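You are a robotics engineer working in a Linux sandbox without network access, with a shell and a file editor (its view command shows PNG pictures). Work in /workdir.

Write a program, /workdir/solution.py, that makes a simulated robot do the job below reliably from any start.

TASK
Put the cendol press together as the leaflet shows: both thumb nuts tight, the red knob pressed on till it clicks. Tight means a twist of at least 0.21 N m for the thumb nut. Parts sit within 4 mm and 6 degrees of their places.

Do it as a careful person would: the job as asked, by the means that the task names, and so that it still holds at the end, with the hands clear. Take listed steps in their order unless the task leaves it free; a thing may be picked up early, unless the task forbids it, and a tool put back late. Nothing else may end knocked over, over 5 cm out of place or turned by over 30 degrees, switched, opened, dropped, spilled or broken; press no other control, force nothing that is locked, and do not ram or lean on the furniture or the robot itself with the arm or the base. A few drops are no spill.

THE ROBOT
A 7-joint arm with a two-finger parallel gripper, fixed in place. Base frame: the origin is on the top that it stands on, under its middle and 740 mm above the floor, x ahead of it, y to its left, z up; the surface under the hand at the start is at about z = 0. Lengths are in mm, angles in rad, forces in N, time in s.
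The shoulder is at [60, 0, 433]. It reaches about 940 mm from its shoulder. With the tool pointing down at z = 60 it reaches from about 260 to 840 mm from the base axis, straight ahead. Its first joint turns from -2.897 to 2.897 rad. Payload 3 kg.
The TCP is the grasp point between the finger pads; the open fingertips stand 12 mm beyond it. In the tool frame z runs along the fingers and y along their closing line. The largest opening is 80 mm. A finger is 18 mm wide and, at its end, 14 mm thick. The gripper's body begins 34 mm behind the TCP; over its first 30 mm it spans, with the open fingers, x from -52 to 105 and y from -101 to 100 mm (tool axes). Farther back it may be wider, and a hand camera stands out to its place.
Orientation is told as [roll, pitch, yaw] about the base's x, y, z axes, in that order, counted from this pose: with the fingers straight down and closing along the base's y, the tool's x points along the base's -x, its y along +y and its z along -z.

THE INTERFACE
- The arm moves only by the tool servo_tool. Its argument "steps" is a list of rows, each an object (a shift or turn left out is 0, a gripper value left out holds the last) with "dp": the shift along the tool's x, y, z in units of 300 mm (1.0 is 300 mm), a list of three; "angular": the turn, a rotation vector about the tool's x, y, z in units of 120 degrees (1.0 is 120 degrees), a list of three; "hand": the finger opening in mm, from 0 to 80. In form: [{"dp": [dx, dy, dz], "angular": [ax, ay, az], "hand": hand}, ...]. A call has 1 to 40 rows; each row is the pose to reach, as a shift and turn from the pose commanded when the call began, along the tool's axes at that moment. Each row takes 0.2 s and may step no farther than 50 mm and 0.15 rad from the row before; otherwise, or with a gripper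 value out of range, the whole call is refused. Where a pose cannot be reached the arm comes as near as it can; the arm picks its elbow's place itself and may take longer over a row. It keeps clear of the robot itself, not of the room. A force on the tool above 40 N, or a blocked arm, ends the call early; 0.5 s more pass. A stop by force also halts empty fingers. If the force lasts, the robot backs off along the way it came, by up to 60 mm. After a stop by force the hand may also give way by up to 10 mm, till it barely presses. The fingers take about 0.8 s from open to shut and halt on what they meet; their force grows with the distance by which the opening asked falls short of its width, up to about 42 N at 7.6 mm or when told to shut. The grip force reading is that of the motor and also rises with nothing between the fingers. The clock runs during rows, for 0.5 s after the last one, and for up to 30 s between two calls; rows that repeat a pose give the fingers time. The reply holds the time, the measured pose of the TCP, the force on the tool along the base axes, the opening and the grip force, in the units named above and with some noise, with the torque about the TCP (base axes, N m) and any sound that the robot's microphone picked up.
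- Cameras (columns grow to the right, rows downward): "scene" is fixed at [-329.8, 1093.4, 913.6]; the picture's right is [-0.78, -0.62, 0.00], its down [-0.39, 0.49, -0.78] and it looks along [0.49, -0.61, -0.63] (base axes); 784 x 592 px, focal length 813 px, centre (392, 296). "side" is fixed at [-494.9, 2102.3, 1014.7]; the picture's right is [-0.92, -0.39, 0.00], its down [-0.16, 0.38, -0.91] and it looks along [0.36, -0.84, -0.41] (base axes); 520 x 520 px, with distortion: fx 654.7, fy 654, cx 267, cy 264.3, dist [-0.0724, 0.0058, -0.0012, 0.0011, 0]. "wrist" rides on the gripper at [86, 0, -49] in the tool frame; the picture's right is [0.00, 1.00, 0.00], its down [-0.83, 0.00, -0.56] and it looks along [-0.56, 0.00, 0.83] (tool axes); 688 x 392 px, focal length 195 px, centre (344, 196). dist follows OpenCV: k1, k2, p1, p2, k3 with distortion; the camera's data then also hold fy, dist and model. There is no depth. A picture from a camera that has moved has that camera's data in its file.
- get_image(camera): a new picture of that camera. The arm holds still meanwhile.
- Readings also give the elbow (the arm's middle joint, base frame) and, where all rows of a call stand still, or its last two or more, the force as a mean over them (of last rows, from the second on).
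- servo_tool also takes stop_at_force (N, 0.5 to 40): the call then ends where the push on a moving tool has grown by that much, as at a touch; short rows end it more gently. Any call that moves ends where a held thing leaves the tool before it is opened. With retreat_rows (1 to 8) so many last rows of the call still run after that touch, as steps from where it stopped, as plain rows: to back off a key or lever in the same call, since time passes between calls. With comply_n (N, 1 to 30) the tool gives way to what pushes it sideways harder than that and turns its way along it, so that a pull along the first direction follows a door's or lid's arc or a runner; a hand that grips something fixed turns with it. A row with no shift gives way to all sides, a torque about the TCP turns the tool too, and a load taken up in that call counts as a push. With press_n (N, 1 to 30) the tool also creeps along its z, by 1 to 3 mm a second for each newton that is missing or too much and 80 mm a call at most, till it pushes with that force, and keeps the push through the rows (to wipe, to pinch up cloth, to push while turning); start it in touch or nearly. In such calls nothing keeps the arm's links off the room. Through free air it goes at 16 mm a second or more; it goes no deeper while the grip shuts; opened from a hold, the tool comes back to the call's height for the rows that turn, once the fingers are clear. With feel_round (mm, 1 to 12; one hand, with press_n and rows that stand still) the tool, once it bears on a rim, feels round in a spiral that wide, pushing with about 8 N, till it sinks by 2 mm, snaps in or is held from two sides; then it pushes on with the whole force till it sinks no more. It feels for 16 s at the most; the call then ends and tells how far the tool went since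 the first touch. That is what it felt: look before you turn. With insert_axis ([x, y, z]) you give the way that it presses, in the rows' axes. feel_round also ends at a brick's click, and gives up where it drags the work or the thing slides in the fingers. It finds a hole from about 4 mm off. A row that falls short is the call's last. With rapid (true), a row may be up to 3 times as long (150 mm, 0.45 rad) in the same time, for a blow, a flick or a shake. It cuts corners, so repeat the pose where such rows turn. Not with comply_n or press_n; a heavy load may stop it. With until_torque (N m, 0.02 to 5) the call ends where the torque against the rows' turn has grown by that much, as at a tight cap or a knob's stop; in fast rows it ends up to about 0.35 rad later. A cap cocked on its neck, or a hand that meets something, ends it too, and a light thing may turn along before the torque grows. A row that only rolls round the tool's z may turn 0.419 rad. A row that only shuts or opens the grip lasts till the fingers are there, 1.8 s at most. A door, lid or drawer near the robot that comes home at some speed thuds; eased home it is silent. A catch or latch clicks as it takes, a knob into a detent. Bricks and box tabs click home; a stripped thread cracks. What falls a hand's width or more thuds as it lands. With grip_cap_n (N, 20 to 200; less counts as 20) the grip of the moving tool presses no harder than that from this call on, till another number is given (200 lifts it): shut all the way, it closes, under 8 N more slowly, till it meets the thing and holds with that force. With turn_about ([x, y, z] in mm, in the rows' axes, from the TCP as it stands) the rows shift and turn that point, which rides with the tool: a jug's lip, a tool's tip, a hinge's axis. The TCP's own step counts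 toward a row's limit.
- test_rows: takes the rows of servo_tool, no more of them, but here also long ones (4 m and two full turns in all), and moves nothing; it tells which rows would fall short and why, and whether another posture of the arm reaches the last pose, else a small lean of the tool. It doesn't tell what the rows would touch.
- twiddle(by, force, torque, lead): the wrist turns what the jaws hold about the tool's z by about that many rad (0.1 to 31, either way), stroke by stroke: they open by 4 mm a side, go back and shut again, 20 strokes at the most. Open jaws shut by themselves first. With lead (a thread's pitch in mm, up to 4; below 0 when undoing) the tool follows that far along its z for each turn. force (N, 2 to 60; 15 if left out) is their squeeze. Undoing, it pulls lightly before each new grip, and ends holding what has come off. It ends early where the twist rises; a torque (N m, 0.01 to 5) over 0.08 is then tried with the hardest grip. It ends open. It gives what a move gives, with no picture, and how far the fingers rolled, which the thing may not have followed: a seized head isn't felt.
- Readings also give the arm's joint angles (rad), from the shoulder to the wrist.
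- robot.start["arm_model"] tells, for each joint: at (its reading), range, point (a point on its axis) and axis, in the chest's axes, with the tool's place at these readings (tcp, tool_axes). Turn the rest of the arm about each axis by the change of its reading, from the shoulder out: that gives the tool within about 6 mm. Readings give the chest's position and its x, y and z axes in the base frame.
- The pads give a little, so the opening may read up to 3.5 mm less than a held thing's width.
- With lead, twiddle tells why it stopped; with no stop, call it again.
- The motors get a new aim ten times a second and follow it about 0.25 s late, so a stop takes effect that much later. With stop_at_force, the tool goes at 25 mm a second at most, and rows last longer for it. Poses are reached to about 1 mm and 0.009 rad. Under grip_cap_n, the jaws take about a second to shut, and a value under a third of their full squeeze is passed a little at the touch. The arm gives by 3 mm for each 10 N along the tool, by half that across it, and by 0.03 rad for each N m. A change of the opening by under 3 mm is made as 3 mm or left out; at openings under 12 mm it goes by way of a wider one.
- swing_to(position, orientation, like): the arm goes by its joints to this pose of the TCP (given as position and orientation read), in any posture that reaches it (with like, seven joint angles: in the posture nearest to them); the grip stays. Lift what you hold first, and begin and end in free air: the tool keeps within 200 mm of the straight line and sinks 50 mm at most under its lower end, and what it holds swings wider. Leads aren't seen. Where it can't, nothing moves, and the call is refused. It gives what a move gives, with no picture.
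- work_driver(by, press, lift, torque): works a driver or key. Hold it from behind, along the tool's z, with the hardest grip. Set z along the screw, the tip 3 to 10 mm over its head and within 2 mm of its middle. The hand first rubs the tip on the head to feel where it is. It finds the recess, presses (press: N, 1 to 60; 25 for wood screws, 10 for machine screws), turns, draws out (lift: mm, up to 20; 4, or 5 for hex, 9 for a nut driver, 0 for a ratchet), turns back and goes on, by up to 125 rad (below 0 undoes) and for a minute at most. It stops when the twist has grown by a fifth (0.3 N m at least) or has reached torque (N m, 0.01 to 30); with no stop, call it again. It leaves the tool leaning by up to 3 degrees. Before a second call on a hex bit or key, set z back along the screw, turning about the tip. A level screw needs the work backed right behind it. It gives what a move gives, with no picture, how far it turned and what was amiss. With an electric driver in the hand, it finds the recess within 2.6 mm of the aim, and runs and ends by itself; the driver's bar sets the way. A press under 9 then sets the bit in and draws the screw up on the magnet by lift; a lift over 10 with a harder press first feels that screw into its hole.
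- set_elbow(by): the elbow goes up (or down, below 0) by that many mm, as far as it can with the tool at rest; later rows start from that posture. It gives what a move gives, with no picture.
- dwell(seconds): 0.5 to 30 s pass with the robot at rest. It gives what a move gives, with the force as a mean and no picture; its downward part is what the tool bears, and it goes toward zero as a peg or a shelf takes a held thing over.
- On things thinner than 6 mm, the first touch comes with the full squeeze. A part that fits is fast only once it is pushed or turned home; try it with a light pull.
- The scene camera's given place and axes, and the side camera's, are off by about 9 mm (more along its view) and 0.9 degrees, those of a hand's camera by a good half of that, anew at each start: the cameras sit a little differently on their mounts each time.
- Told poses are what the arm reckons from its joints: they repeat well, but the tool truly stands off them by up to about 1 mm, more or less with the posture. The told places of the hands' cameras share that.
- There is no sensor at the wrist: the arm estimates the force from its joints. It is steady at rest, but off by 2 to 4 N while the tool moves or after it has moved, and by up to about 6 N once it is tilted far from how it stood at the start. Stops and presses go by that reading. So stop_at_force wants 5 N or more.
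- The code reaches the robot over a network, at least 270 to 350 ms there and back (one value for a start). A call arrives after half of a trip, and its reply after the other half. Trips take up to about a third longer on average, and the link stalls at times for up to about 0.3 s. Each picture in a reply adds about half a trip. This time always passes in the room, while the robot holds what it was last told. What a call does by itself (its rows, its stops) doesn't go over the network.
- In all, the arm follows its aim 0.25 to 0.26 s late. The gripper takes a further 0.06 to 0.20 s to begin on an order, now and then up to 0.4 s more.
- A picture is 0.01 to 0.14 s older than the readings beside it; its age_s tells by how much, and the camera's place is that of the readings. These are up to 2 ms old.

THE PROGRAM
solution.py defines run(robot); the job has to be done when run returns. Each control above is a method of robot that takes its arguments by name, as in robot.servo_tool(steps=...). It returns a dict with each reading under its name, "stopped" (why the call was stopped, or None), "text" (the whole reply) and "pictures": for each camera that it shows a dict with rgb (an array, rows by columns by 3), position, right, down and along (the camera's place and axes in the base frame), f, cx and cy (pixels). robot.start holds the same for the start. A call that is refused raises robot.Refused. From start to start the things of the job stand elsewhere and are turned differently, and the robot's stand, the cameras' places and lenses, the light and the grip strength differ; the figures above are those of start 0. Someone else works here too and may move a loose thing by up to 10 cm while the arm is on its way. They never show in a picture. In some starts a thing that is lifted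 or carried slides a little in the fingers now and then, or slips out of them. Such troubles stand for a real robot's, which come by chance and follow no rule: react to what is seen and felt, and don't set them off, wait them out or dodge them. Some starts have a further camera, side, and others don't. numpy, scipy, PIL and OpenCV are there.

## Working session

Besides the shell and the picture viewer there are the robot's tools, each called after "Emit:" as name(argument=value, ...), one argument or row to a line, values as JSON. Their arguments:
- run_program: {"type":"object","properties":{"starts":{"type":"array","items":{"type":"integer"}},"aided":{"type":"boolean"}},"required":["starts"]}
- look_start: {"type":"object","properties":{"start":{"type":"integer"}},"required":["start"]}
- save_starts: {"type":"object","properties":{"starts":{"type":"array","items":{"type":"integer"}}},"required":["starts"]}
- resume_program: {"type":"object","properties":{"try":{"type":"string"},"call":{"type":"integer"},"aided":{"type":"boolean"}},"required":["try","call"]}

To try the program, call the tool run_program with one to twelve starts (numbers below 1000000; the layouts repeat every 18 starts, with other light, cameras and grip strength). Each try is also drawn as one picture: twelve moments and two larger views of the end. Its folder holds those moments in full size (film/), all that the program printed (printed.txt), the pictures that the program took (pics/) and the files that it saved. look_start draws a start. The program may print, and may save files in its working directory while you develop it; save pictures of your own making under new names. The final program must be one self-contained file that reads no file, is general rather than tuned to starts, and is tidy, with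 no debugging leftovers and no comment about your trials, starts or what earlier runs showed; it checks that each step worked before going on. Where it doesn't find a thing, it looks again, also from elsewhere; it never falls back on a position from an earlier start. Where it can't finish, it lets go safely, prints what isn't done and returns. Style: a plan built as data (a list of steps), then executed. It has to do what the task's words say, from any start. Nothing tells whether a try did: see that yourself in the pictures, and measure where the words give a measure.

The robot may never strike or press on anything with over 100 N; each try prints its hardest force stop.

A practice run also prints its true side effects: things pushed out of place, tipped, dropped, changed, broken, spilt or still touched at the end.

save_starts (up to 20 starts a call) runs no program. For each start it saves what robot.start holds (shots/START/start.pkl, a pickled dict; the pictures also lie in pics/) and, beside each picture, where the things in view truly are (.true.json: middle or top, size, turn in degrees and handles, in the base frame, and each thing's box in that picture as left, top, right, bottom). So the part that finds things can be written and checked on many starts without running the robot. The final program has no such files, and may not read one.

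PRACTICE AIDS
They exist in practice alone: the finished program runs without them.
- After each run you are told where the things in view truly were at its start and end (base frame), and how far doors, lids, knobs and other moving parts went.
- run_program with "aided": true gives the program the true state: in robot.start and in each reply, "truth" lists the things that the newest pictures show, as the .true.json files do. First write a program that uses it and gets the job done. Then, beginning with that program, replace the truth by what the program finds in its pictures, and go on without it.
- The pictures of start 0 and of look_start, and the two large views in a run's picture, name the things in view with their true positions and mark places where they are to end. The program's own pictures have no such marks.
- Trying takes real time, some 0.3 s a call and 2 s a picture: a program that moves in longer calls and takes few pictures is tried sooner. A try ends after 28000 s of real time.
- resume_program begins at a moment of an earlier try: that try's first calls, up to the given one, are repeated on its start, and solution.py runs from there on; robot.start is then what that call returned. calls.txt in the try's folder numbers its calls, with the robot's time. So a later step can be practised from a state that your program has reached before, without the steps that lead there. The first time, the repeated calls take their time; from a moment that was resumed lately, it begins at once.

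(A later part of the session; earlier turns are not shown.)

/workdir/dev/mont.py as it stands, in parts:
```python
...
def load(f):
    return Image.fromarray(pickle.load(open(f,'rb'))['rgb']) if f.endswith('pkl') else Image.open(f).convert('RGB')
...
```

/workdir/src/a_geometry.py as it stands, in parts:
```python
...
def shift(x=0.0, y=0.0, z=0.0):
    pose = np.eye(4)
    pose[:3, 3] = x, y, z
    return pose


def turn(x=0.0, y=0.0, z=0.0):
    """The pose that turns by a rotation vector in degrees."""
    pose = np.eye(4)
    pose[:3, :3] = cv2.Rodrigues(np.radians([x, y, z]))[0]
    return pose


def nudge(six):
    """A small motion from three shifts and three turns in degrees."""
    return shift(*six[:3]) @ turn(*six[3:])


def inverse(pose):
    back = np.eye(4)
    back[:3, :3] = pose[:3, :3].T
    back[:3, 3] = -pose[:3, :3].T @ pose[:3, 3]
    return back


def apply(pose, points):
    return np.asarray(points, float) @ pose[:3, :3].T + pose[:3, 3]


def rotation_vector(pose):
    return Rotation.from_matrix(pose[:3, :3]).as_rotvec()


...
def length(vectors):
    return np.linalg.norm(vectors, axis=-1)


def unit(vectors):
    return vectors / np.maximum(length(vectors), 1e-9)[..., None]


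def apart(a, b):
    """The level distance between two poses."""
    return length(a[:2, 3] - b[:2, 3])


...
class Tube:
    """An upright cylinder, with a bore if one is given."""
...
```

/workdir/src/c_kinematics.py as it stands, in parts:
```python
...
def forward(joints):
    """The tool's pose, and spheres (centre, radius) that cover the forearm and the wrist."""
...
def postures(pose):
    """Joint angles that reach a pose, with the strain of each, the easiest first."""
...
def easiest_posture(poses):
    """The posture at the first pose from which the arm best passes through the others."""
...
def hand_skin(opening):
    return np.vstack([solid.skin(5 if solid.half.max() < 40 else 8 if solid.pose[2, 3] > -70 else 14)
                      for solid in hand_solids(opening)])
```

View /workdir/v/m.png

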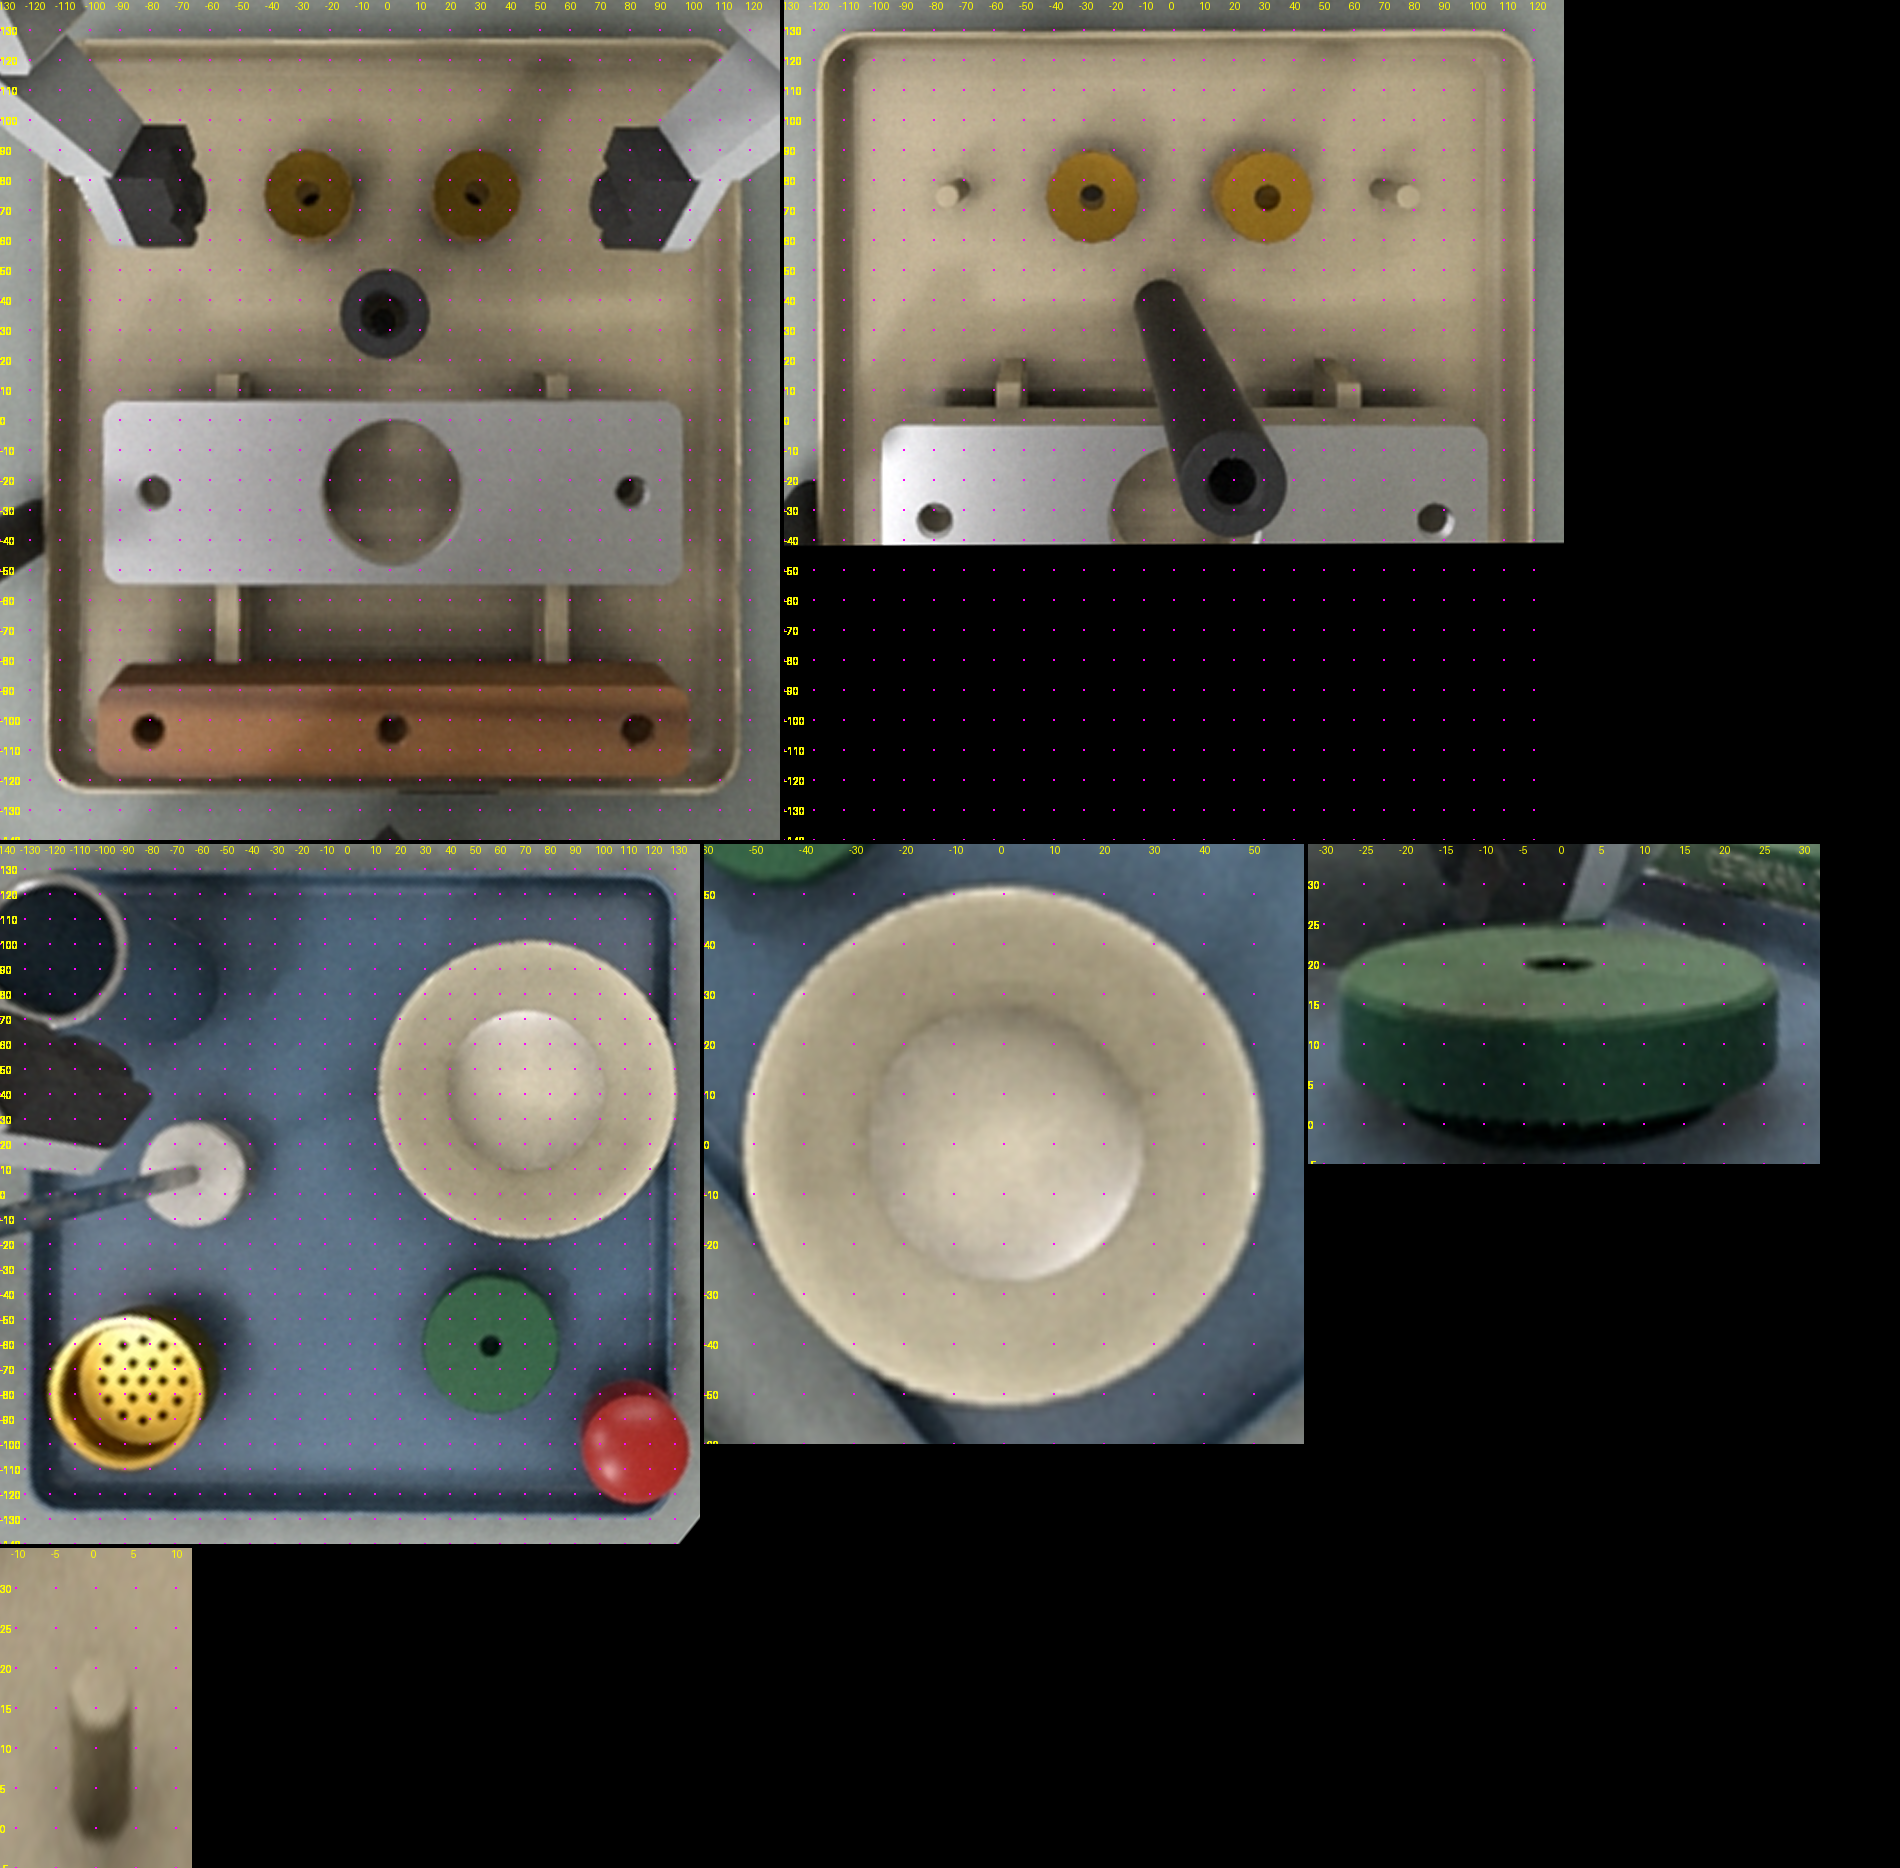

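```bash
cd /workdir && cat > src/b_things.py <<'E'
# ----------------------------------------------------------------------- the things on the table
# Each thing has its origin in the middle of its foot and its length along x.

POST = 76.0
POST_TOP = 178.0


def tray_solids(x, y):
    return [Box((-x, x), (-y, y), (0, 4))] + [
        solid for s in (-1, 1) for solid in (Box((s * (x - 4), s * x), (-y, y), (0, 14)),
                                             Box((-x, x), (s * (y - 4), s * y), (0, 14)))]


SOLIDS = {
    "base": [Box((-100, 100), (-60, 60), (0, 18))] + [
        Tube(radius, (18, top), x=x) for x in (-POST, POST)
        for radius, top in ((10, 68), (4, POST_TOP))],
    "bowl": [Tube(34, (0, 4)), Tube(40, (4, 14), 31), Tube(47, (14, 27), 38),
             Tube(52, (27, 41), 46)],
    "cradle": [Box((-92, -20), (-29, 29), (0, 8)), Box((20, 92), (-29, 29), (0, 8)),
               Box((-20, 20), (-29, -20), (0, 8)), Box((-20, 20), (20, 29), (0, 8))],
    "spacer": [Tube(10, (0, 74))],
    "sieve": [Tube(21.5, (0, 5)), Tube(29, (5, 7)), Tube(29, (5, 21), 25)],
    "barrel": [Tube(24, (0, 60), 21)],
    "plunger": [Tube(20.5, (0, 12)), Tube(4, (12, 138)), Tube(2.5, (138, 148))],
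    "lid": [Tube(20, (0, 4)), Tube(27, (4, 16))],
    "yoke": [Box((-92, 92), (-14, 14), (0, 12))],
    "nut": [Tube(14.5, (0, 16))],
    "knob": [Tube(10.5, (0, 12)), Tube(20, (12, 25)), Tube(14, (25, 31))],
    "ribbed tray": tray_solids(120, 130) + [
        solid for s in (-1, 1) for solid in (Box((s * 51, s * 59), (-115, 15), (0, 19)),
                                             Tube(4, (0, 17), x=s * 75, y=75))],
    "blue tray": tray_solids(130, 130),
    "leaflet": [Box((-212, 212), (0, 60), (-30, 299), shift(y=-97) @ turn(x=-27))],
    "stand": [Box((-260, 146), (-130, 216), (70, 100)), Tube(125, (0, 70)),
              Box((-100, 75), (-98, 98), (100, 240)), Tube(72, (100, 330), x=60),
              Tube(80, (330, 490), x=60)],
}


@lru_cache(maxsize=None)
def skin(kind):
    return np.vstack([solid.skin(40 if kind in ("stand", "leaflet") else 7)
                      for solid in SOLIDS[kind]])


@lru_cache(maxsize=None)
def bounds(kind):
    return skin(kind).min(0), skin(kind).max(0)


def height(kind):
    return bounds(kind)[1][2]


@dataclass(eq=False)
class Thing:
    kind: str
    pose: np.ndarray
    seat: np.ndarray = None     # its pose on the base, once it is built in

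    def distance(self, points, within=30.0):
        """How far each point is from the thing, up to `within`."""
        local = apply(inverse(self.pose), points)
        low, high = bounds(self.kind)
        near = ((local > low - within - 2) & (local < high + within + 2)).all(-1)
        distance = np.full(near.shape, float(within))
        if near.any():
            distance[near] = np.minimum(within, np.min(
                [solid.distance(local[near]) for solid in SOLIDS[self.kind]], 0))
        return distance


def clearance(points, things, radii=0.0, within=30.0):
    """The least gap that points, or spheres round them, leave to the table and the things."""
    gaps = [thing.distance(points, within + np.max(radii)) for thing in things]
    return (np.min(gaps + [points[:, 2]], 0) - radii).min()


E
cat > src/d_arm.py <<'E'
# ------------------------------------------------------------------------------ moving the arm

class Arm:
    """The robot's controls, taking poses in the base frame."""

    def __init__(self, robot):
        self.robot = robot
        self.read(robot.start)
        self.aim = self.pose
        self.opening = round(self.width)

    def read(self, reply):
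        self.reply = reply
        self.pose = shift(*reply["position"]) @ DOWN
        self.pose[:3, :3] = (Rotation.from_euler("xyz", reply["orientation"]).as_matrix()
                             @ self.pose[:3, :3])
        self.joints = np.array(reply["joint angles"])
        self.force = np.array(reply.get("mean force", reply["ft_force"]))
        self.width = reply["width"]

    def follow(self, poses, **options):
        """Run one call through the poses; true if it got to the last one."""
        steps = [inverse(self.aim) @ pose for pose in poses]
        self.read(self.robot.servo_tool(steps=[
            {"dp": (step[:3, 3] / 300).tolist(), "hand": float(self.opening),
             "angular": (rotation_vector(step) / np.radians(120)).tolist()}
            for step in steps], **options))
        self.fell_short = "out of reach" in self.reply["text"]
        done = not self.reply["stopped"] and not self.fell_short
        self.aim = poses[-1] if done else self.pose
        return done

    def line(self, goal, pace=25.0, turning=0.12):
        """Poses from the present aim to the goal, at most `pace` mm apart."""
        step = inverse(self.aim) @ goal
        spin = rotation_vector(step)
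        count = int(max(length(step[:3, 3]) / pace, length(spin) / turning)) + 1
        return [self.aim @ nudge(np.r_[step[:3, 3], np.degrees(spin)] * (i + 1) / count)
                for i in range(count)]

    def move(self, goal, pace=25.0, turning=0.12, **options):
        poses = self.line(goal, pace, turning)
        return all(self.follow(poses[i:i + 40], **options) for i in range(0, len(poses), 40))

    def set_fingers(self, opening, **options):
        self.opening = int(round(opening))
        self.follow([self.aim] * 5, **options)

    def swing(self, joints):
        pose = forward(joints)[0]
        angles = Rotation.from_matrix((pose @ DOWN)[:3, :3]).as_euler("xyz")
        self.read(self.robot.swing_to(position=pose[:3, 3].tolist(), orientation=angles.tolist(),
                                      like=joints.tolist()))
        self.aim = self.pose if self.reply["stopped"] else pose
        return not self.reply["stopped"]

    def settle(self, goal, points, within=0.35, tries=6):
        """Correct the aim until points that ride with the tool are level with where `goal` puts them."""
        for _ in range(tries):
            error = apply(goal, points) - apply(self.pose, points)
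            if length(error[:, :2]).max() < within:
                break
            middle = apply(self.pose, points).mean(0)
            spin = np.degrees(rotation_vector(goal @ inverse(self.pose)))[2] * (len(points) > 1)
            self.follow([shift(*(middle + 0.7 * error.mean(0))) @ turn(z=0.6 * spin)
                         @ shift(*-middle) @ self.aim])


E
cat > dev/spy.py <<'E'

# ---- development wrapper
import pickle as _pk, time as _time
np.set_printoptions(precision=2,suppress=True,linewidth=200)
NAMES={'press base':'base','enamel bowl':'bowl','cradle plate':'cradle','yoke bar':'yoke','sieve cup':'sieve','barrel lid':'lid','thumb nut':'nut','palm knob':'knob','cendol press leaflet':'leaflet','draining tray':'blue tray'}
class Spy:
    STD=('t','position','orientation','ft_force','moment','width','grasp_force','joint angles','elbow','chest position','chest axes','stopped','text','pictures','truth','arm_model',"joints allow a turn about the tool's z of",'stops so far','taken')
    def __init__(s,r):
        s.r=r; s.start=r.start; s.Refused=r.Refused; s.n=0; s.np=0; s.last=r.start; s.truth=r.start.get('truth'); s.log=open('log.txt','w',buffering=1); s.tag=''; s.extra={}
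        import builtins
        def pr(*a,**k): builtins.print(*a,**k); builtins.print('>>',*a,file=s.log)
        globals()['print']=pr; globals()['SPY']=s
    def note(s,*a):
        import builtins; builtins.print('##',*a,file=s.log)
    def __getattr__(s,name):
        def call(**k):
            try: rep=getattr(s.r,name)(**k)
            except s.r.Refused as e:
                s.log.write(f'REFUSED {name} {e}\n'); raise
            s.n+=1
            kk={a:b for a,b in k.items() if a not in('steps','position','orientation','like')}
            if name=='get_image':
                s.truth=rep.get('truth')
                pc=rep['pictures'][k['camera']]
                _pk.dump(dict(pc,rgb=cv2.imencode('.png',pc['rgb'])[1],reading={a:b for a,b in s.last.items() if a!='pictures'},truth=s.truth,**s.extra),open(f'{s.n:03d}_{s.tag}.pkl','wb'))
                s.log.write(f'{s.n} picture {s.tag}\n')
            elif 'position' in rep:
                s.last=rep
                ex={a:b for a,b in rep.items() if a not in s.STD and not a.startswith('stopped')}
                s.log.write(f"{s.n} t{rep['t']} {name[:5]}{len(k.get('steps',[])) or ''} {kk or ''} p{rep['position']} o{rep['orientation']} F{rep['ft_force']} M{rep['moment']} w{rep['width']}/{rep['grasp_force']} q{np.round(rep['joint angles'],2).tolist()} {rep['stopped'] or ''} {ex or ''}\n".replace(', ',','))
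            else: s.log.write(f"{s.n} {name} {rep['text']}\n")
            return rep
        return call
def true_things(truth):
    return [Thing(NAMES.get(t['name'],t['name']),shift(t['centre'][0],t['centre'][1],t['foot_top_z'][0])@turn(z=t['yaw'])) for t in truth or [] if NAMES.get(t['name'],t['name']) in SOLIDS]
E
cat > dev/exp1.py <<'E'

def tool(yaw=0,tilt=0,roll=0): return turn(z=yaw)@DOWN@turn(y=tilt)@turn(x=roll)
GR={'bowl':[(shift(0,49.5,38)@tool(0,0,r),3,24) for r in (18,)],
 'cradle':[(shift(-x,0,5)@tool(),58,76) for x in (34,)],
 'spacer':[(shift(0,0,71)@tool(0,15),20,40)],
 'sieve':[(shift(0,0,19)@tool(),58,76)],
 'barrel':[(shift(0,0,53)@tool(),48,70)],
 'plunger':[(shift(0,0,128)@tool(0,20),8,34)],
 'lid':[(shift(-2,0,17.5)@tool(0,42),54,74)],
 'yoke':[(shift(42,0,10)@tool(),28,50)],
 'nut':[(shift(0,0,17)@tool(),29,44)],
 'knob':[(shift(0,0,24)@tool(),40,60)]}
def station(poses,things,opening):
    q,s=easiest_posture(poses)
    if q is None: return None,np.inf
    c=min(clearance(apply(p,hand_skin(opening)),things) for p in poses)
    sp=forward(q)[1]
    c2=clearance(sp[:,:3],things,sp[:,3])
    if c<1 or c2<5: return None,np.inf
    return q,s+8/c
def travel(arm,q,things):
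    def via(q):
        p=forward(q)[0].copy(); r=p[:2,3]-SHOULDER[:2]; p[:2,3]=SHOULDER[:2]+unit(r)*np.clip(length(r),380,520); p[2,3]=max(p[2,3],330)
        J,s=postures(p); return J[np.argmin(s+((J-q)**2).sum(1))]
    for t in (via(arm.joints),via(q),q):
        a=arm.joints; n=int(abs(t-a).max()/1.5)+1
        for i in range(n): arm.swing(a+(t-a)*(i+1)/n)
    SPY.note('swing err',arm.joints-q)
def pic(tag,cam='wrist'):
    SPY.tag=tag; SPY.get_image(camera=cam)
def tr(kind):
    return [{k:v for k,v in t.items() if k not in('size','name')} for t in SPY.truth if NAMES.get(t['name'],t['name'])==kind]
PL=[('bowl',0,18,200),('cradle',0,68,178),('spacer',76,76,178),('spacer',-76,76,178),('sieve',0,71,76),('barrel',0,78,92),('plunger',0,78,138),('lid',0,134,226)]
def setup(robot):
    import json,glob
    robot=Spy(robot); arm=Arm(robot)
    th={}
    for f in glob.glob(f'/workdir/shots/{START}/pics/*.true.json'):
        for t in json.load(open(f))['things']: th[(t['name'],tuple(t['centre']))]=t
    things=true_things(th.values())+[Thing('stand',np.eye(4))]
    return robot,arm,things
def transfer(robot,arm,things,kind,x,z,entry,release=True):
        base=[t for t in things if t.kind=='base'][0]
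        pic('scene','scene')
        th=[t for t in things if t.kind==kind and t.seat is None][0]
        c=[t for t in true_things(SPY.truth) if t.kind==kind]
        if c and min(apart(t.pose,th.pose) for t in c)<105: th.pose=min(c,key=lambda t:apart(t.pose,th.pose)).pose
        oth=[t for t in things if t is not th]
        G,w,op=GR[kind][0]
        yaws=(0,180) if kind in('cradle','yoke') else range(0,360,10)
        best=min(((*station([shift(z=h)@th.pose@turn(z=y)@G for h in (70,0)],oth,op),y) for y in yaws),key=lambda a:a[1])
        P=th.pose@turn(z=best[2])@G
        seat=base.pose@shift(x,0,z); low=18 if kind=='cradle' else 0
        top=max(entry+12,190 if kind!='plunger' else 0)-z
        b2=min(((*station([shift(z=h)@seat@turn(z=y)@G for h in (top,low)],oth,min(80,w+12)),y) for y in yaws),key=lambda a:a[1])
        S=seat@turn(z=b2[2])@G
        print(kind,'pick',best,'place',b2)
        SPY.extra=dict(kind=kind,G=G)
        arm.set_fingers(op)
        J,s=postures(shift(z=130)@P); travel(arm,J[np.argmin(((J-best[0])**2).sum(1))],oth)
        arm.move(shift(z=60)@P); pic(kind+'_pre')
        arm.move(shift(z=20)@P,10); arm.move(P,4,stop_at_force=8); arm.settle(P,[[0,0,0]]); pic(kind+'_at')
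        arm.set_fingers(0); pic(kind+'_shut'); SPY.note(tr(kind))
        arm.move(shift(z=30)@P,8); arm.move(shift(z=130)@P,20); pic(kind+'_up'); SPY.note(tr(kind))
        travel(arm,b2[0],oth); pic(kind+'_over'); SPY.note(tr(kind),'seat',seat[:3,3])
        H=shift(z=(entry+4-z) if kind!='bowl' else 12)@S
        pts=apply(inverse(G),[[0,0,0]] if len(yaws)>2 else [[76,0,0],[-76,0,0]])
        arm.move(H,5,stop_at_force=10); arm.settle(H,pts); pic(kind+'_hover'); SPY.note(tr(kind))
        ok=arm.move(shift(z=-10)@arm.aim,1,stop_at_force=7)
        if ok: ok=arm.move(shift(z=S[2,3]+low-(0 if low else 4)-arm.aim[2,3])@arm.aim,2,stop_at_force=8)
        SPY.note('foot z',(arm.pose@inverse(G))[2,3])
        pic(kind+'_down'); SPY.note(tr(kind))
        if not release: return th,G,S
        if (arm.pose@inverse(G))[2,3]>z+low+4: print('STUCK'); return
        arm.set_fingers(min(80,w+12)); arm.move(shift(z=40)@arm.aim,10); pic(kind+'_done'); print(tr(kind),tr('base'))
        arm.move(shift(z=top)@S,15)
        th.pose=seat; th.seat=seat
        return True
E
cat src/[a-d]_*.py dev/spy.py dev/exp1.py - > solution.py <<'E'
START=7
def run(robot):
    robot,arm,things=setup(robot)
    for p in PL:
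        if not transfer(robot,arm,things,*p): break
E
cat > /tmp/a.py <<'E'
exec(open('solution.py').read())
print(GR['bowl'][0][0], GR['lid'][0][0], GR['cradle'][0][0])
E
python3 /tmp/a.py
```

```text
[[-1.    0.    0.    0.  ]
 [ 0.    0.95 -0.31 49.5 ]
 [-0.   -0.31 -0.95 38.  ]
 [ 0.    0.    0.    1.  ]] [[-0.74  0.   -0.67 -2.  ]
 [ 0.    1.    0.    0.  ]
 [ 0.67  0.   -0.74 17.5 ]
 [ 0.    0.    0.    1.  ]] [[ -1.   0.   0. -34.]
 [  0.   1.   0.   0.]
 [ -0.   0.  -1.   5.]
 [  0.   0.   0.   1.]]
```

```bash
cd /workdir && sed -i 's/shift(-2,0,17.5)/shift(2,0,17.5)/' dev/exp1.py solution.py
```

```text
(no output)
```

Emit:
run_program(
  starts=[7],
  aided=true,
)

```text
start 7: the program crashed; ended at 51 s after 30 calls; force stops 0; side effects: none; picture: runs/005_start7/film.png
truly, at the start (base frame, mm): press base middle [437.0, -8.0, 89.0], turned -52.0 degrees; enamel bowl middle [555.0, 100.0, 24.0], turned -95.0 degrees; spacer middle [234.0, -216.0, 41.0], turned 158.0 degrees; spacer middle [271.0, -73.0, 37.0], turned 112.0 degrees; cradle plate middle [193.0, -179.0, 23.0], turned -135.0 degrees; yoke bar middle [141.0, -127.0, 25.0], turned -135.0 degrees; sieve cup middle [600.0, 286.0, 15.0], turned -141.0 degrees; barrel middle [700.0, 161.0, 34.0], turned -141.0 degrees; plunger middle [636.0, 208.0, 78.0], turned 4.0 degrees; barrel lid middle [536.0, 235.0, 12.0], turned -141.0 degrees; thumb nut middle [281.0, -228.0, 12.0], turned -135.0 degrees; thumb nut middle [242.0, -267.0, 12.0], turned -135.0 degrees; palm knob middle [438.0, 178.0, 20.0], turned 70.0 degrees; cendol press leaflet middle [530.0, -251.0, 133.0], turned -136.0 degrees; ribbed tray middle [209.0, -194.0, 10.0], turned -135.0 degrees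; draining tray middle [583.0, 176.0, 7.0], turned -141.0 degrees
truly, at the end (base frame, mm): press base middle [437.0, -8.0, 89.0], turned -52.0 degrees; enamel bowl middle [437.0, -9.0, 38.0], turned -161.0 degrees; spacer middle [234.0, -216.0, 41.0], turned 158.0 degrees; spacer middle [271.0, -73.0, 37.0], turned 112.0 degrees; cradle plate middle [193.0, -179.0, 23.0], turned -135.0 degrees; yoke bar middle [141.0, -127.0, 25.0], turned -135.0 degrees; sieve cup middle [600.0, 286.0, 15.0], turned -141.0 degrees; barrel middle [700.0, 161.0, 34.0], turned -141.0 degrees; plunger middle [636.0, 208.0, 78.0], turned 4.0 degrees; barrel lid middle [536.0, 235.0, 12.0], turned -141.0 degrees; thumb nut middle [281.0, -228.0, 12.0], turned -135.0 degrees; thumb nut middle [242.0, -267.0, 12.0], turned -135.0 degrees; palm knob middle [438.0, 178.0, 20.0], turned 70.0 degrees; cendol press leaflet middle [530.0, -251.0, 133.0], turned -136.0 degrees; draining tray middle [583.0, 176.0, 7.0], turned -141.0 degrees; ribbed tray middle [209.0, -194.0, 10.0], turned -135.0 degrees
bowl pick (array([ 0.16,  0.6 ,  0.17,  2.14, -0.67,  0.65,  0.98]), np.float64(0.5703478349883466), 90) place (array([-0.02,  0.1 ,  0.06,  2.43, -0.11,  0.92,  1.38]), np.float64(0.9711969367287683), 340)
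[{'centre': [437.0, -9.0, 38.0], 'yaw': -161.0, 'tilt': 0, 'foot_top_z': [18.0, 59.0]}] [{'centre': [437.0, -8.0, 89.0], 'yaw': -52.0, 'tilt': 0, 'foot_top_z': [0.0, 178.0]}]
cradle pick (None, inf, 0) place (None, inf, 0)
Traceback (most recent call last):
  File "solution.py", line 497, in run
    if not transfer(robot,arm,things,*p): break
           ~~~~~~~~^^^^^^^^^^^^^^^^^^^^^
  File "solution.py", line 474, in transfer
    J,s=postures(shift(z=130)@P); travel(arm,J[np.argmin(((J-best[0])**2).sum(1))],oth)
                                                           ~^~~~~~~~
TypeError: unsupported operand type(s) for -: 'float' and 'NoneType'
```

```bash
cd /workdir; cut -c1-260 runs/005*/log.txt | head -70
```

```text
1 picture scene
>> bowl pick (array([ 0.16,  0.6 ,  0.17,  2.14, -0.67,  0.65,  0.98]), np.float64(0.5703478349883466), 90) place (array([-0.02,  0.1 ,  0.06,  2.43, -0.11,  0.92,  1.38]), np.float64(0.9711969367287683), 340)
2 t3.2 servo5  p[452.8,-136.1,256.6] o[0.0,0.0,0.0] F[-0.2,0.1,-0.1] M[0.05,-0.02,0.0] w24.3/0.1 q[-0.32,-0.06,-0.02,2.68,-0.0,0.53,-0.33]  {'mean force': [-0.14,0.1,0.04]}
3 t4.5 swing  p[452.2,-136.1,330.4] o[0.0,-0.002,-0.002] F[-0.6,-0.3,-1.0] M[0.16,-0.01,-0.22] w24.3/0.2 q[-0.36,-0.25,0.03,2.63,0.01,0.76,-0.34]  
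4 t7.0 swing  p[557.9,149.9,329.7] o[-0.318,-0.002,-0.085] F[-1.1,-0.4,-0.8] M[0.06,-0.17,0.16] w24.3/0.0 q[0.11,0.13,0.27,2.17,-0.37,1.02,0.69]  
5 t8.6 swing  p[559.3,149.4,172.1] o[-0.319,0.002,-0.089] F[-0.1,0.9,-0.9] M[-0.11,0.37,0.1] w24.3/0.0 q[0.15,0.45,0.19,2.18,-0.57,0.74,0.89]  
## swing err [ 0.04 -0.   -0.04 -0.    0.02  0.   -0.01]
6 t10.0 servo3  p[559.5,149.6,102.1] o[-0.319,0.002,-0.089] F[-0.5,0.8,-0.2] M[-0.06,0.05,-0.04] w24.3/0.0 q[0.17,0.62,0.16,2.13,-0.68,0.64,0.99]  
7 picture bowl_pre
8 t12.3 servo5  p[559.8,150.1,61.7] o[-0.318,0.002,-0.089] F[-0.6,-0.3,0.5] M[0.06,-0.03,0.02] w24.3/0.1 q[0.2,0.73,0.12,2.08,-0.71,0.59,1.03]  
9 t14.3 servo6 {'stop_at_force': 8} p[559.5,149.6,42.4] o[-0.318,0.002,-0.089] F[0.3,-0.4,-0.4] M[0.16,0.24,0.21] w24.3/0.0 q[0.22,0.78,0.1,2.05,-0.73,0.56,1.05]  
10 picture bowl_at
11 t16.8 servo5  p[559.3,149.6,42.2] o[-0.312,0.0,-0.089] F[0.5,-0.4,-0.5] M[0.19,0.16,0.06] w4.5/28.3 q[0.21,0.78,0.1,2.05,-0.73,0.56,1.04]  {'mean force': [0.48,-0.38,-0.43]}
12 picture bowl_shut
## [{'centre': [555.0, 99.0, 28.0], 'yaw': -94.0, 'tilt': 5, 'foot_top_z': [3.0, 54.0]}]
13 t18.9 servo4  p[559.4,149.4,72.0] o[-0.311,0.0,-0.089] F[-0.4,0.4,-2.1] M[0.05,-0.1,-0.1] w4.5/28.4 q[0.19,0.7,0.12,2.1,-0.7,0.59,1.01]  
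14 t20.7 servo5  p[558.9,148.6,172.1] o[-0.312,0.002,-0.089] F[-0.4,-0.4,-1.7] M[0.05,-0.05,-0.23] w4.5/28.0 q[0.14,0.44,0.2,2.19,-0.57,0.73,0.89]  
15 picture bowl_up
## [{'centre': [555.0, 99.0, 158.0], 'yaw': -94.0, 'tilt': 5, 'foot_top_z': [133.0, 184.0]}]
16 t22.7 swing  p[558.0,148.8,329.9] o[-0.314,-0.002,-0.087] F[0.1,1.0,-1.2] M[0.03,0.07,-0.13] w4.5/27.8 q[0.12,0.12,0.26,2.18,-0.37,1.02,0.69]  
17 t24.6 swing  p[484.1,6.9,329.8] o[-0.314,-0.002,-1.258] F[0.1,-1.0,-1.1] M[0.13,0.24,-0.05] w4.5/28.0 q[-0.04,-0.06,0.09,2.38,-0.09,1.13,1.35]  
18 t25.9 swing  p[483.9,7.4,250.3] o[-0.314,-0.002,-1.255] F[-0.8,-0.9,-0.1] M[0.2,-0.09,-0.16] w4.5/28.1 q[-0.04,0.1,0.09,2.43,-0.12,0.92,1.39]  
## swing err [-0.02 -0.    0.02  0.   -0.   -0.    0.  ]
19 picture bowl_over
## [{'centre': [436.0, -8.0, 236.0], 'yaw': -161.0, 'tilt': 5, 'foot_top_z': [211.0, 262.0]}] seat [437.  -8.  18.]
20 t34.6 servo37 {'stop_at_force': 10} p[484.0,7.6,68.1] o[-0.314,-0.002,-1.255] F[0.2,-0.7,-0.7] M[0.33,0.07,-0.01] w4.5/27.5 q[0.0,0.58,0.02,2.35,-0.21,0.52,1.48]  
21 picture bowl_hover
## [{'centre': [436.0, -9.0, 54.0], 'yaw': -161.0, 'tilt': 5, 'foot_top_z': [29.0, 80.0]}]
22 t37.9 servo10 {'stop_at_force': 7} p[484.4,6.9,58.3] o[-0.314,-0.002,-1.255] F[-0.9,0.2,0.1] M[-0.09,-0.15,-0.05] w4.5/27.9 q[0.01,0.61,0.02,2.34,-0.21,0.5,1.48]  
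23 t39.9 servo4 {'stop_at_force': 8} p[485.1,7.1,54.7] o[-0.319,-0.002,-1.257] F[-0.6,-1.3,0.8] M[0.25,-0.14,-0.04] w4.6/28.1 q[0.01,0.63,0.01,2.33,-0.21,0.5,1.48] stopped in row 4: the force on the tool changed by as much as was asked; the commanded pose now 
## foot z 16.94013616943098
24 picture bowl_down
## [{'centre': [437.0, -8.0, 42.0], 'yaw': -161.0, 'tilt': 6, 'foot_top_z': [16.0, 68.0]}]
25 t42.3 servo5  p[484.0,7.5,54.7] o[-0.319,-0.002,-1.257] F[0.0,-1.1,-0.1] M[0.2,0.07,-0.05] w14.6/0.0 q[0.01,0.62,0.01,2.33,-0.21,0.5,1.48]  {'mean force': [-0.03,-1.18,-0.01]}
26 t44.2 servo5  p[483.8,7.6,94.2] o[-0.319,-0.002,-1.255] F[0.4,-1.2,-0.4] M[0.19,-0.01,-0.14] w14.6/0.1 q[0.0,0.51,0.02,2.38,-0.19,0.57,1.46]  
27 picture bowl_done
>> [{'centre': [437.0, -9.0, 38.0], 'yaw': -161.0, 'tilt': 0, 'foot_top_z': [18.0, 59.0]}] [{'centre': [437.0, -8.0, 89.0], 'yaw': -52.0, 'tilt': 0, 'foot_top_z': [0.0, 178.0]}]
28 t47.6 servo11  p[482.3,6.6,249.8] o[-0.311,0.005,-1.255] F[0.5,-1.5,-0.5] M[0.22,0.06,-0.15] w14.6/0.2 q[-0.01,0.09,0.05,2.44,-0.1,0.92,1.37]  
29 picture scene
>> cradle pick (None, inf, 0) place (None, inf, 0)
30 t50.5 servo5  p[482.5,6.5,249.7] o[-0.311,0.005,-1.255] F[0.5,-1.5,-0.7] M[0.17,0.05,-0.15] w75.8/0.1 q[-0.01,0.09,0.05,2.44,-0.1,0.92,1.37]  {'mean force': [0.52,-1.52,-0.64]}
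```

```bash
cd /workdir && cat > dev/off.py <<'E'
import json,glob
def layout(s):
    th={}
    for f in glob.glob(f'/workdir/shots/{s}/pics/*.true.json'):
        for t in json.load(open(f))['things']: th[(t['name'],tuple(t['centre']))]=t
    things=true_things(th.values())+[Thing('stand',np.eye(4))]
    if not any(t.kind=='ribbed tray' for t in things):
        things.append(Thing('ribbed tray',[t for t in things if t.kind=='cradle'][0].pose@shift(0,22,-19)))
    return things
def one(things,k): return [t for t in things if t.kind==k][0]
E
cat > /tmp/a.py <<'E'
exec(open('solution.py').read()+open('dev/off.py').read())
base=Thing('base',np.eye(4))
for tilt in (-10,0,10,20,30):
  for x in (20,26,32,38,44,50,56,62,70,78):
    G=shift(-x,0,6)@tool(0,tilt)
    print(tilt,x,[round(float(min(clearance(apply(shift(z=68+h+k)@G,hand_skin(70)),[base]) for k in (0,15,30))),0) for h in (0,10,15,20,25,30,40,50,60,70)])
for s in range(18):
    th=layout(s);c=one(th,'cradle');o=[t for t in th if t is not c]
    print(s,[round(float(clearance(apply(c.pose@shift(x,0,6)@tool(0 if x<0 else 180),hand_skin(70)),o))) for x in range(-80,81,10)],
       [round(float(clearance(apply(c.pose@shift(0,25.7,6)@tool(y),hand_skin(24)),o))) for y in (0,180)])
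E
python3 /tmp/a.py
```

```text
-10 20 [-3.0, -3.0, -3.0, -3.0, -1.0, 2.0, 10.0, 16.0, 19.0, 22.0]
-10 26 [-4.0, -3.0, -3.0, -1.0, 2.0, 5.0, 6.0, 11.0, 13.0, 17.0]
-10 32 [-3.0, -3.0, -3.0, 1.0, 3.0, 3.0, 3.0, 5.0, 7.0, 13.0]
-10 38 [-3.0, -3.0, -3.0, -3.0, -3.0, -3.0, -2.0, -1.0, 1.0, 7.0]
-10 44 [-3.0, -3.0, -3.0, -3.0, -3.0, -3.0, -3.0, -3.0, 0.0, 1.0]
-10 50 [-4.0, -4.0, -4.0, -4.0, -4.0, -4.0, -4.0, -4.0, -3.0, -3.0]
-10 56 [-4.0, -4.0, -4.0, -4.0, -4.0, -4.0, -4.0, -4.0, -4.0, -3.0]
-10 62 [-3.0, -3.0, -3.0, -3.0, -3.0, -3.0, -3.0, -3.0, -3.0, -2.0]
-10 70 [-4.0, -4.0, -4.0, -4.0, -4.0, -4.0, -4.0, -4.0, -4.0, -1.0]
-10 78 [-4.0, -4.0, -4.0, -4.0, -4.0, -4.0, -4.0, -3.0, -3.0, 1.0]
0 20 [-3.0, -3.0, -3.0, -3.0, 1.0, 5.0, 14.0, 22.0, 28.0, 30.0]
0 26 [-4.0, -3.0, -3.0, -1.0, 3.0, 7.0, 16.0, 21.0, 22.0, 25.0]
0 32 [-2.0, -2.0, -2.0, 1.0, 5.0, 10.0, 13.0, 15.0, 16.0, 19.0]
0 38 [-4.0, -4.0, -0.0, 3.0, 6.0, 6.0, 9.0, 9.0, 11.0, 13.0]
0 44 [-3.0, -3.0, 2.0, 3.0, 3.0, 3.0, 3.0, 3.0, 7.0, 7.0]
0 50 [-3.0, -3.0, -3.0, -3.0, -3.0, -3.0, -3.0, -3.0, 1.0, 1.0]
0 56 [-3.0, -3.0, -3.0, -3.0, -3.0, -3.0, -3.0, -3.0, -3.0, 0.0]
0 62 [-4.0, -4.0, -4.0, -4.0, -4.0, -4.0, -4.0, -4.0, -4.0, 0.0]
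0 70 [-3.0, -3.0, -3.0, -3.0, -3.0, -3.0, -3.0, -3.0, -3.0, 0.0]
0 78 [-2.0, -2.0, -2.0, -2.0, -2.0, -2.0, -2.0, -2.0, -2.0, 0.0]
10 20 [-4.0, -2.0, -2.0, 1.0, 6.0, 8.0, 15.0, 24.0, 27.0, 29.0]
10 26 [-3.0, -3.0, -1.0, 2.0, 7.0, 12.0, 18.0, 26.0, 30.0, 30.0]
10 32 [-3.0, -3.0, -0.0, 4.0, 9.0, 14.0, 23.0, 24.0, 25.0, 25.0]
10 38 [-4.0, -2.0, 1.0, 5.0, 10.0, 15.0, 18.0, 18.0, 19.0, 19.0]
10 44 [-3.0, -2.0, 2.0, 7.0, 11.0, 12.0, 12.0, 12.0, 13.0, 14.0]
10 50 [-4.0, -1.0, 3.0, 6.0, 6.0, 6.0, 6.0, 6.0, 7.0, 8.0]
10 56 [-2.0, -0.0, 0.0, 0.0, 0.0, 0.0, 0.0, 0.0, 1.0, 3.0]
10 62 [-3.0, -3.0, -3.0, -3.0, -3.0, -3.0, -3.0, -3.0, -3.0, 3.0]
10 70 [-3.0, -3.0, -3.0, -3.0, -3.0, -3.0, -3.0, -2.0, -2.0, 1.0]
10 78 [-4.0, -4.0, -4.0, -4.0, -4.0, -4.0, -4.0, -4.0, -1.0, -0.0]
20 20 [-4.0, -2.0, -2.0, 2.0, 6.0, 10.0, 10.0, 12.0, 16.0, 19.0]
20 26 [-2.0, -1.0, -1.0, 3.0, 8.0, 12.0, 16.0, 18.0, 21.0, 24.0]
20 32 [-3.0, 0.0, 5.0, 6.0, 10.0, 14.0, 22.0, 23.0, 27.0, 30.0]
20 38 [-4.0, 1.0, 5.0, 10.0, 14.0, 17.0, 26.0, 26.0, 26.0, 26.0]
20 44 [-3.0, 1.0, 6.0, 11.0, 16.0, 20.0, 20.0, 20.0, 20.0, 21.0]
20 50 [-2.0, 1.0, 6.0, 11.0, 14.0, 14.0, 14.0, 14.0, 14.0, 15.0]
20 56 [-3.0, 1.0, 6.0, 8.0, 8.0, 8.0, 8.0, 8.0, 8.0, 9.0]
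20 62 [-3.0, 2.0, 2.0, 2.0, 2.0, 2.0, 2.0, 2.0, 2.0, 5.0]
20 70 [-4.0, -4.0, -4.0, -4.0, -4.0, -4.0, -4.0, -3.0, -2.0, 3.0]
20 78 [-3.0, -3.0, -3.0, -3.0, -3.0, -2.0, -2.0, -2.0, -1.0, 0.0]
30 20 [-3.0, -2.0, -2.0, -2.0, -2.0, -1.0, 1.0, 1.0, 2.0, 7.0]
30 26 [-4.0, -2.0, -2.0, -0.0, 0.0, 0.0, 7.0, 7.0, 7.0, 12.0]
30 32 [-2.0, 0.0, 0.0, 0.0, 5.0, 6.0, 11.0, 13.0, 13.0, 17.0]
30 38 [-4.0, 1.0, 6.0, 6.0, 8.0, 12.0, 15.0, 19.0, 19.0, 22.0]
30 44 [-2.0, 2.0, 6.0, 11.0, 13.0, 16.0, 21.0, 25.0, 25.0, 27.0]
30 50 [-4.0, 6.0, 10.0, 13.0, 18.0, 21.0, 21.0, 21.0, 21.0, 22.0]
30 56 [-3.0, 5.0, 10.0, 15.0, 15.0, 15.0, 15.0, 15.0, 15.0, 16.0]
30 62 [-2.0, 5.0, 9.0, 9.0, 9.0, 9.0, 9.0, 9.0, 9.0, 11.0]
30 70 [-3.0, 1.0, 1.0, 1.0, 1.0, 1.0, 1.0, 1.0, 1.0, 6.0]
30 78 [-4.0, -3.0, -3.0, -3.0, -3.0, -3.0, -3.0, -3.0, -1.0, 2.0]
0 [-3, 2, -4, -4, 2, 4, 4, 4, 4, 4, -2, -8, -9, -9, -9, -7, -4] [2, 9]
1 [4, 2, -4, -4, 2, 4, 4, 4, 4, 4, 4, 4, 0, -5, -7, -6, -6] [9, 9]
2 [-12, -12, -12, -5, -1, 4, 4, 4, 4, 4, 4, 4, 0, -5, -7, -6, -6] [9, 9]
3 [-9, -6, -4, -4, 2, 4, 4, 4, 4, 4, 4, 4, 2, -3, -4, -6, -7] [9, 9]
4 [-9, -8, -8, -4, 2, 4, 4, 4, 4, 4, 4, 4, 2, -3, -4, -7, -7] [9, 9]
5 [-6, -3, -4, -4, 2, 4, 4, 4, 4, 4, 4, 4, 0, -5, -7, -7, -7] [9, 9]
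6 [-12, -12, -12, -7, -2, 4, 4, 4, 4, 4, 4, 4, 2, -4, -4, -9, -7] [9, 9]
7 [5, 1, -4, -9, -12, -12, -12, -12, -12, -12, -12, -12, -12, -7, -3, 3, 5] [-9, -9]
8 [-7, -4, -3, -4, 2, 4, 4, 4, 4, 4, 4, 4, -1, -6, -7, -6, -7] [9, 9]
9 [-9, -7, -4, -4, 2, 4, 4, 4, 4, 4, 4, 4, 0, -6, -8, -8, -9] [9, 9]
10 [-9, -8, -9, -8, -3, 4, 4, 4, 4, 4, 4, 4, 2, -4, -4, 2, 3] [8, 8]
11 [4, 2, -4, -4, 2, 4, 4, 4, 4, -3, -9, -9, -9, -9, -9, -6, -9] [2, 5]
12 [-8, -6, -4, -4, 2, 3, 4, 4, 4, 4, 4, 4, 0, -5, -7, -6, -6] [9, 9]
13 [-6, -7, -4, -4, 2, 4, 4, 4, 4, 4, 4, 4, 2, -4, -7, -8, -6] [9, 9]
14 [-7, -8, -7, -5, 0, 1, 2, 4, 5, 5, 5, 5, 0, -5, -6, -6, -6] [9, 9]
15 [-12, -12, -12, -8, -3, 4, 5, 5, 5, 5, 5, 5, 1, -4, -7, -8, -6] [9, 9]
16 [-7, -7, -7, -5, 0, 4, 4, 4, 4, 4, 4, 4, 0, -5, -7, -7, -7] [9, 9]
17 [-8, -3, -4, -9, -12, -12, -12, -12, -12, -12, -12, -12, -12, -7, -6, -9, -10] [-6, -6]
```

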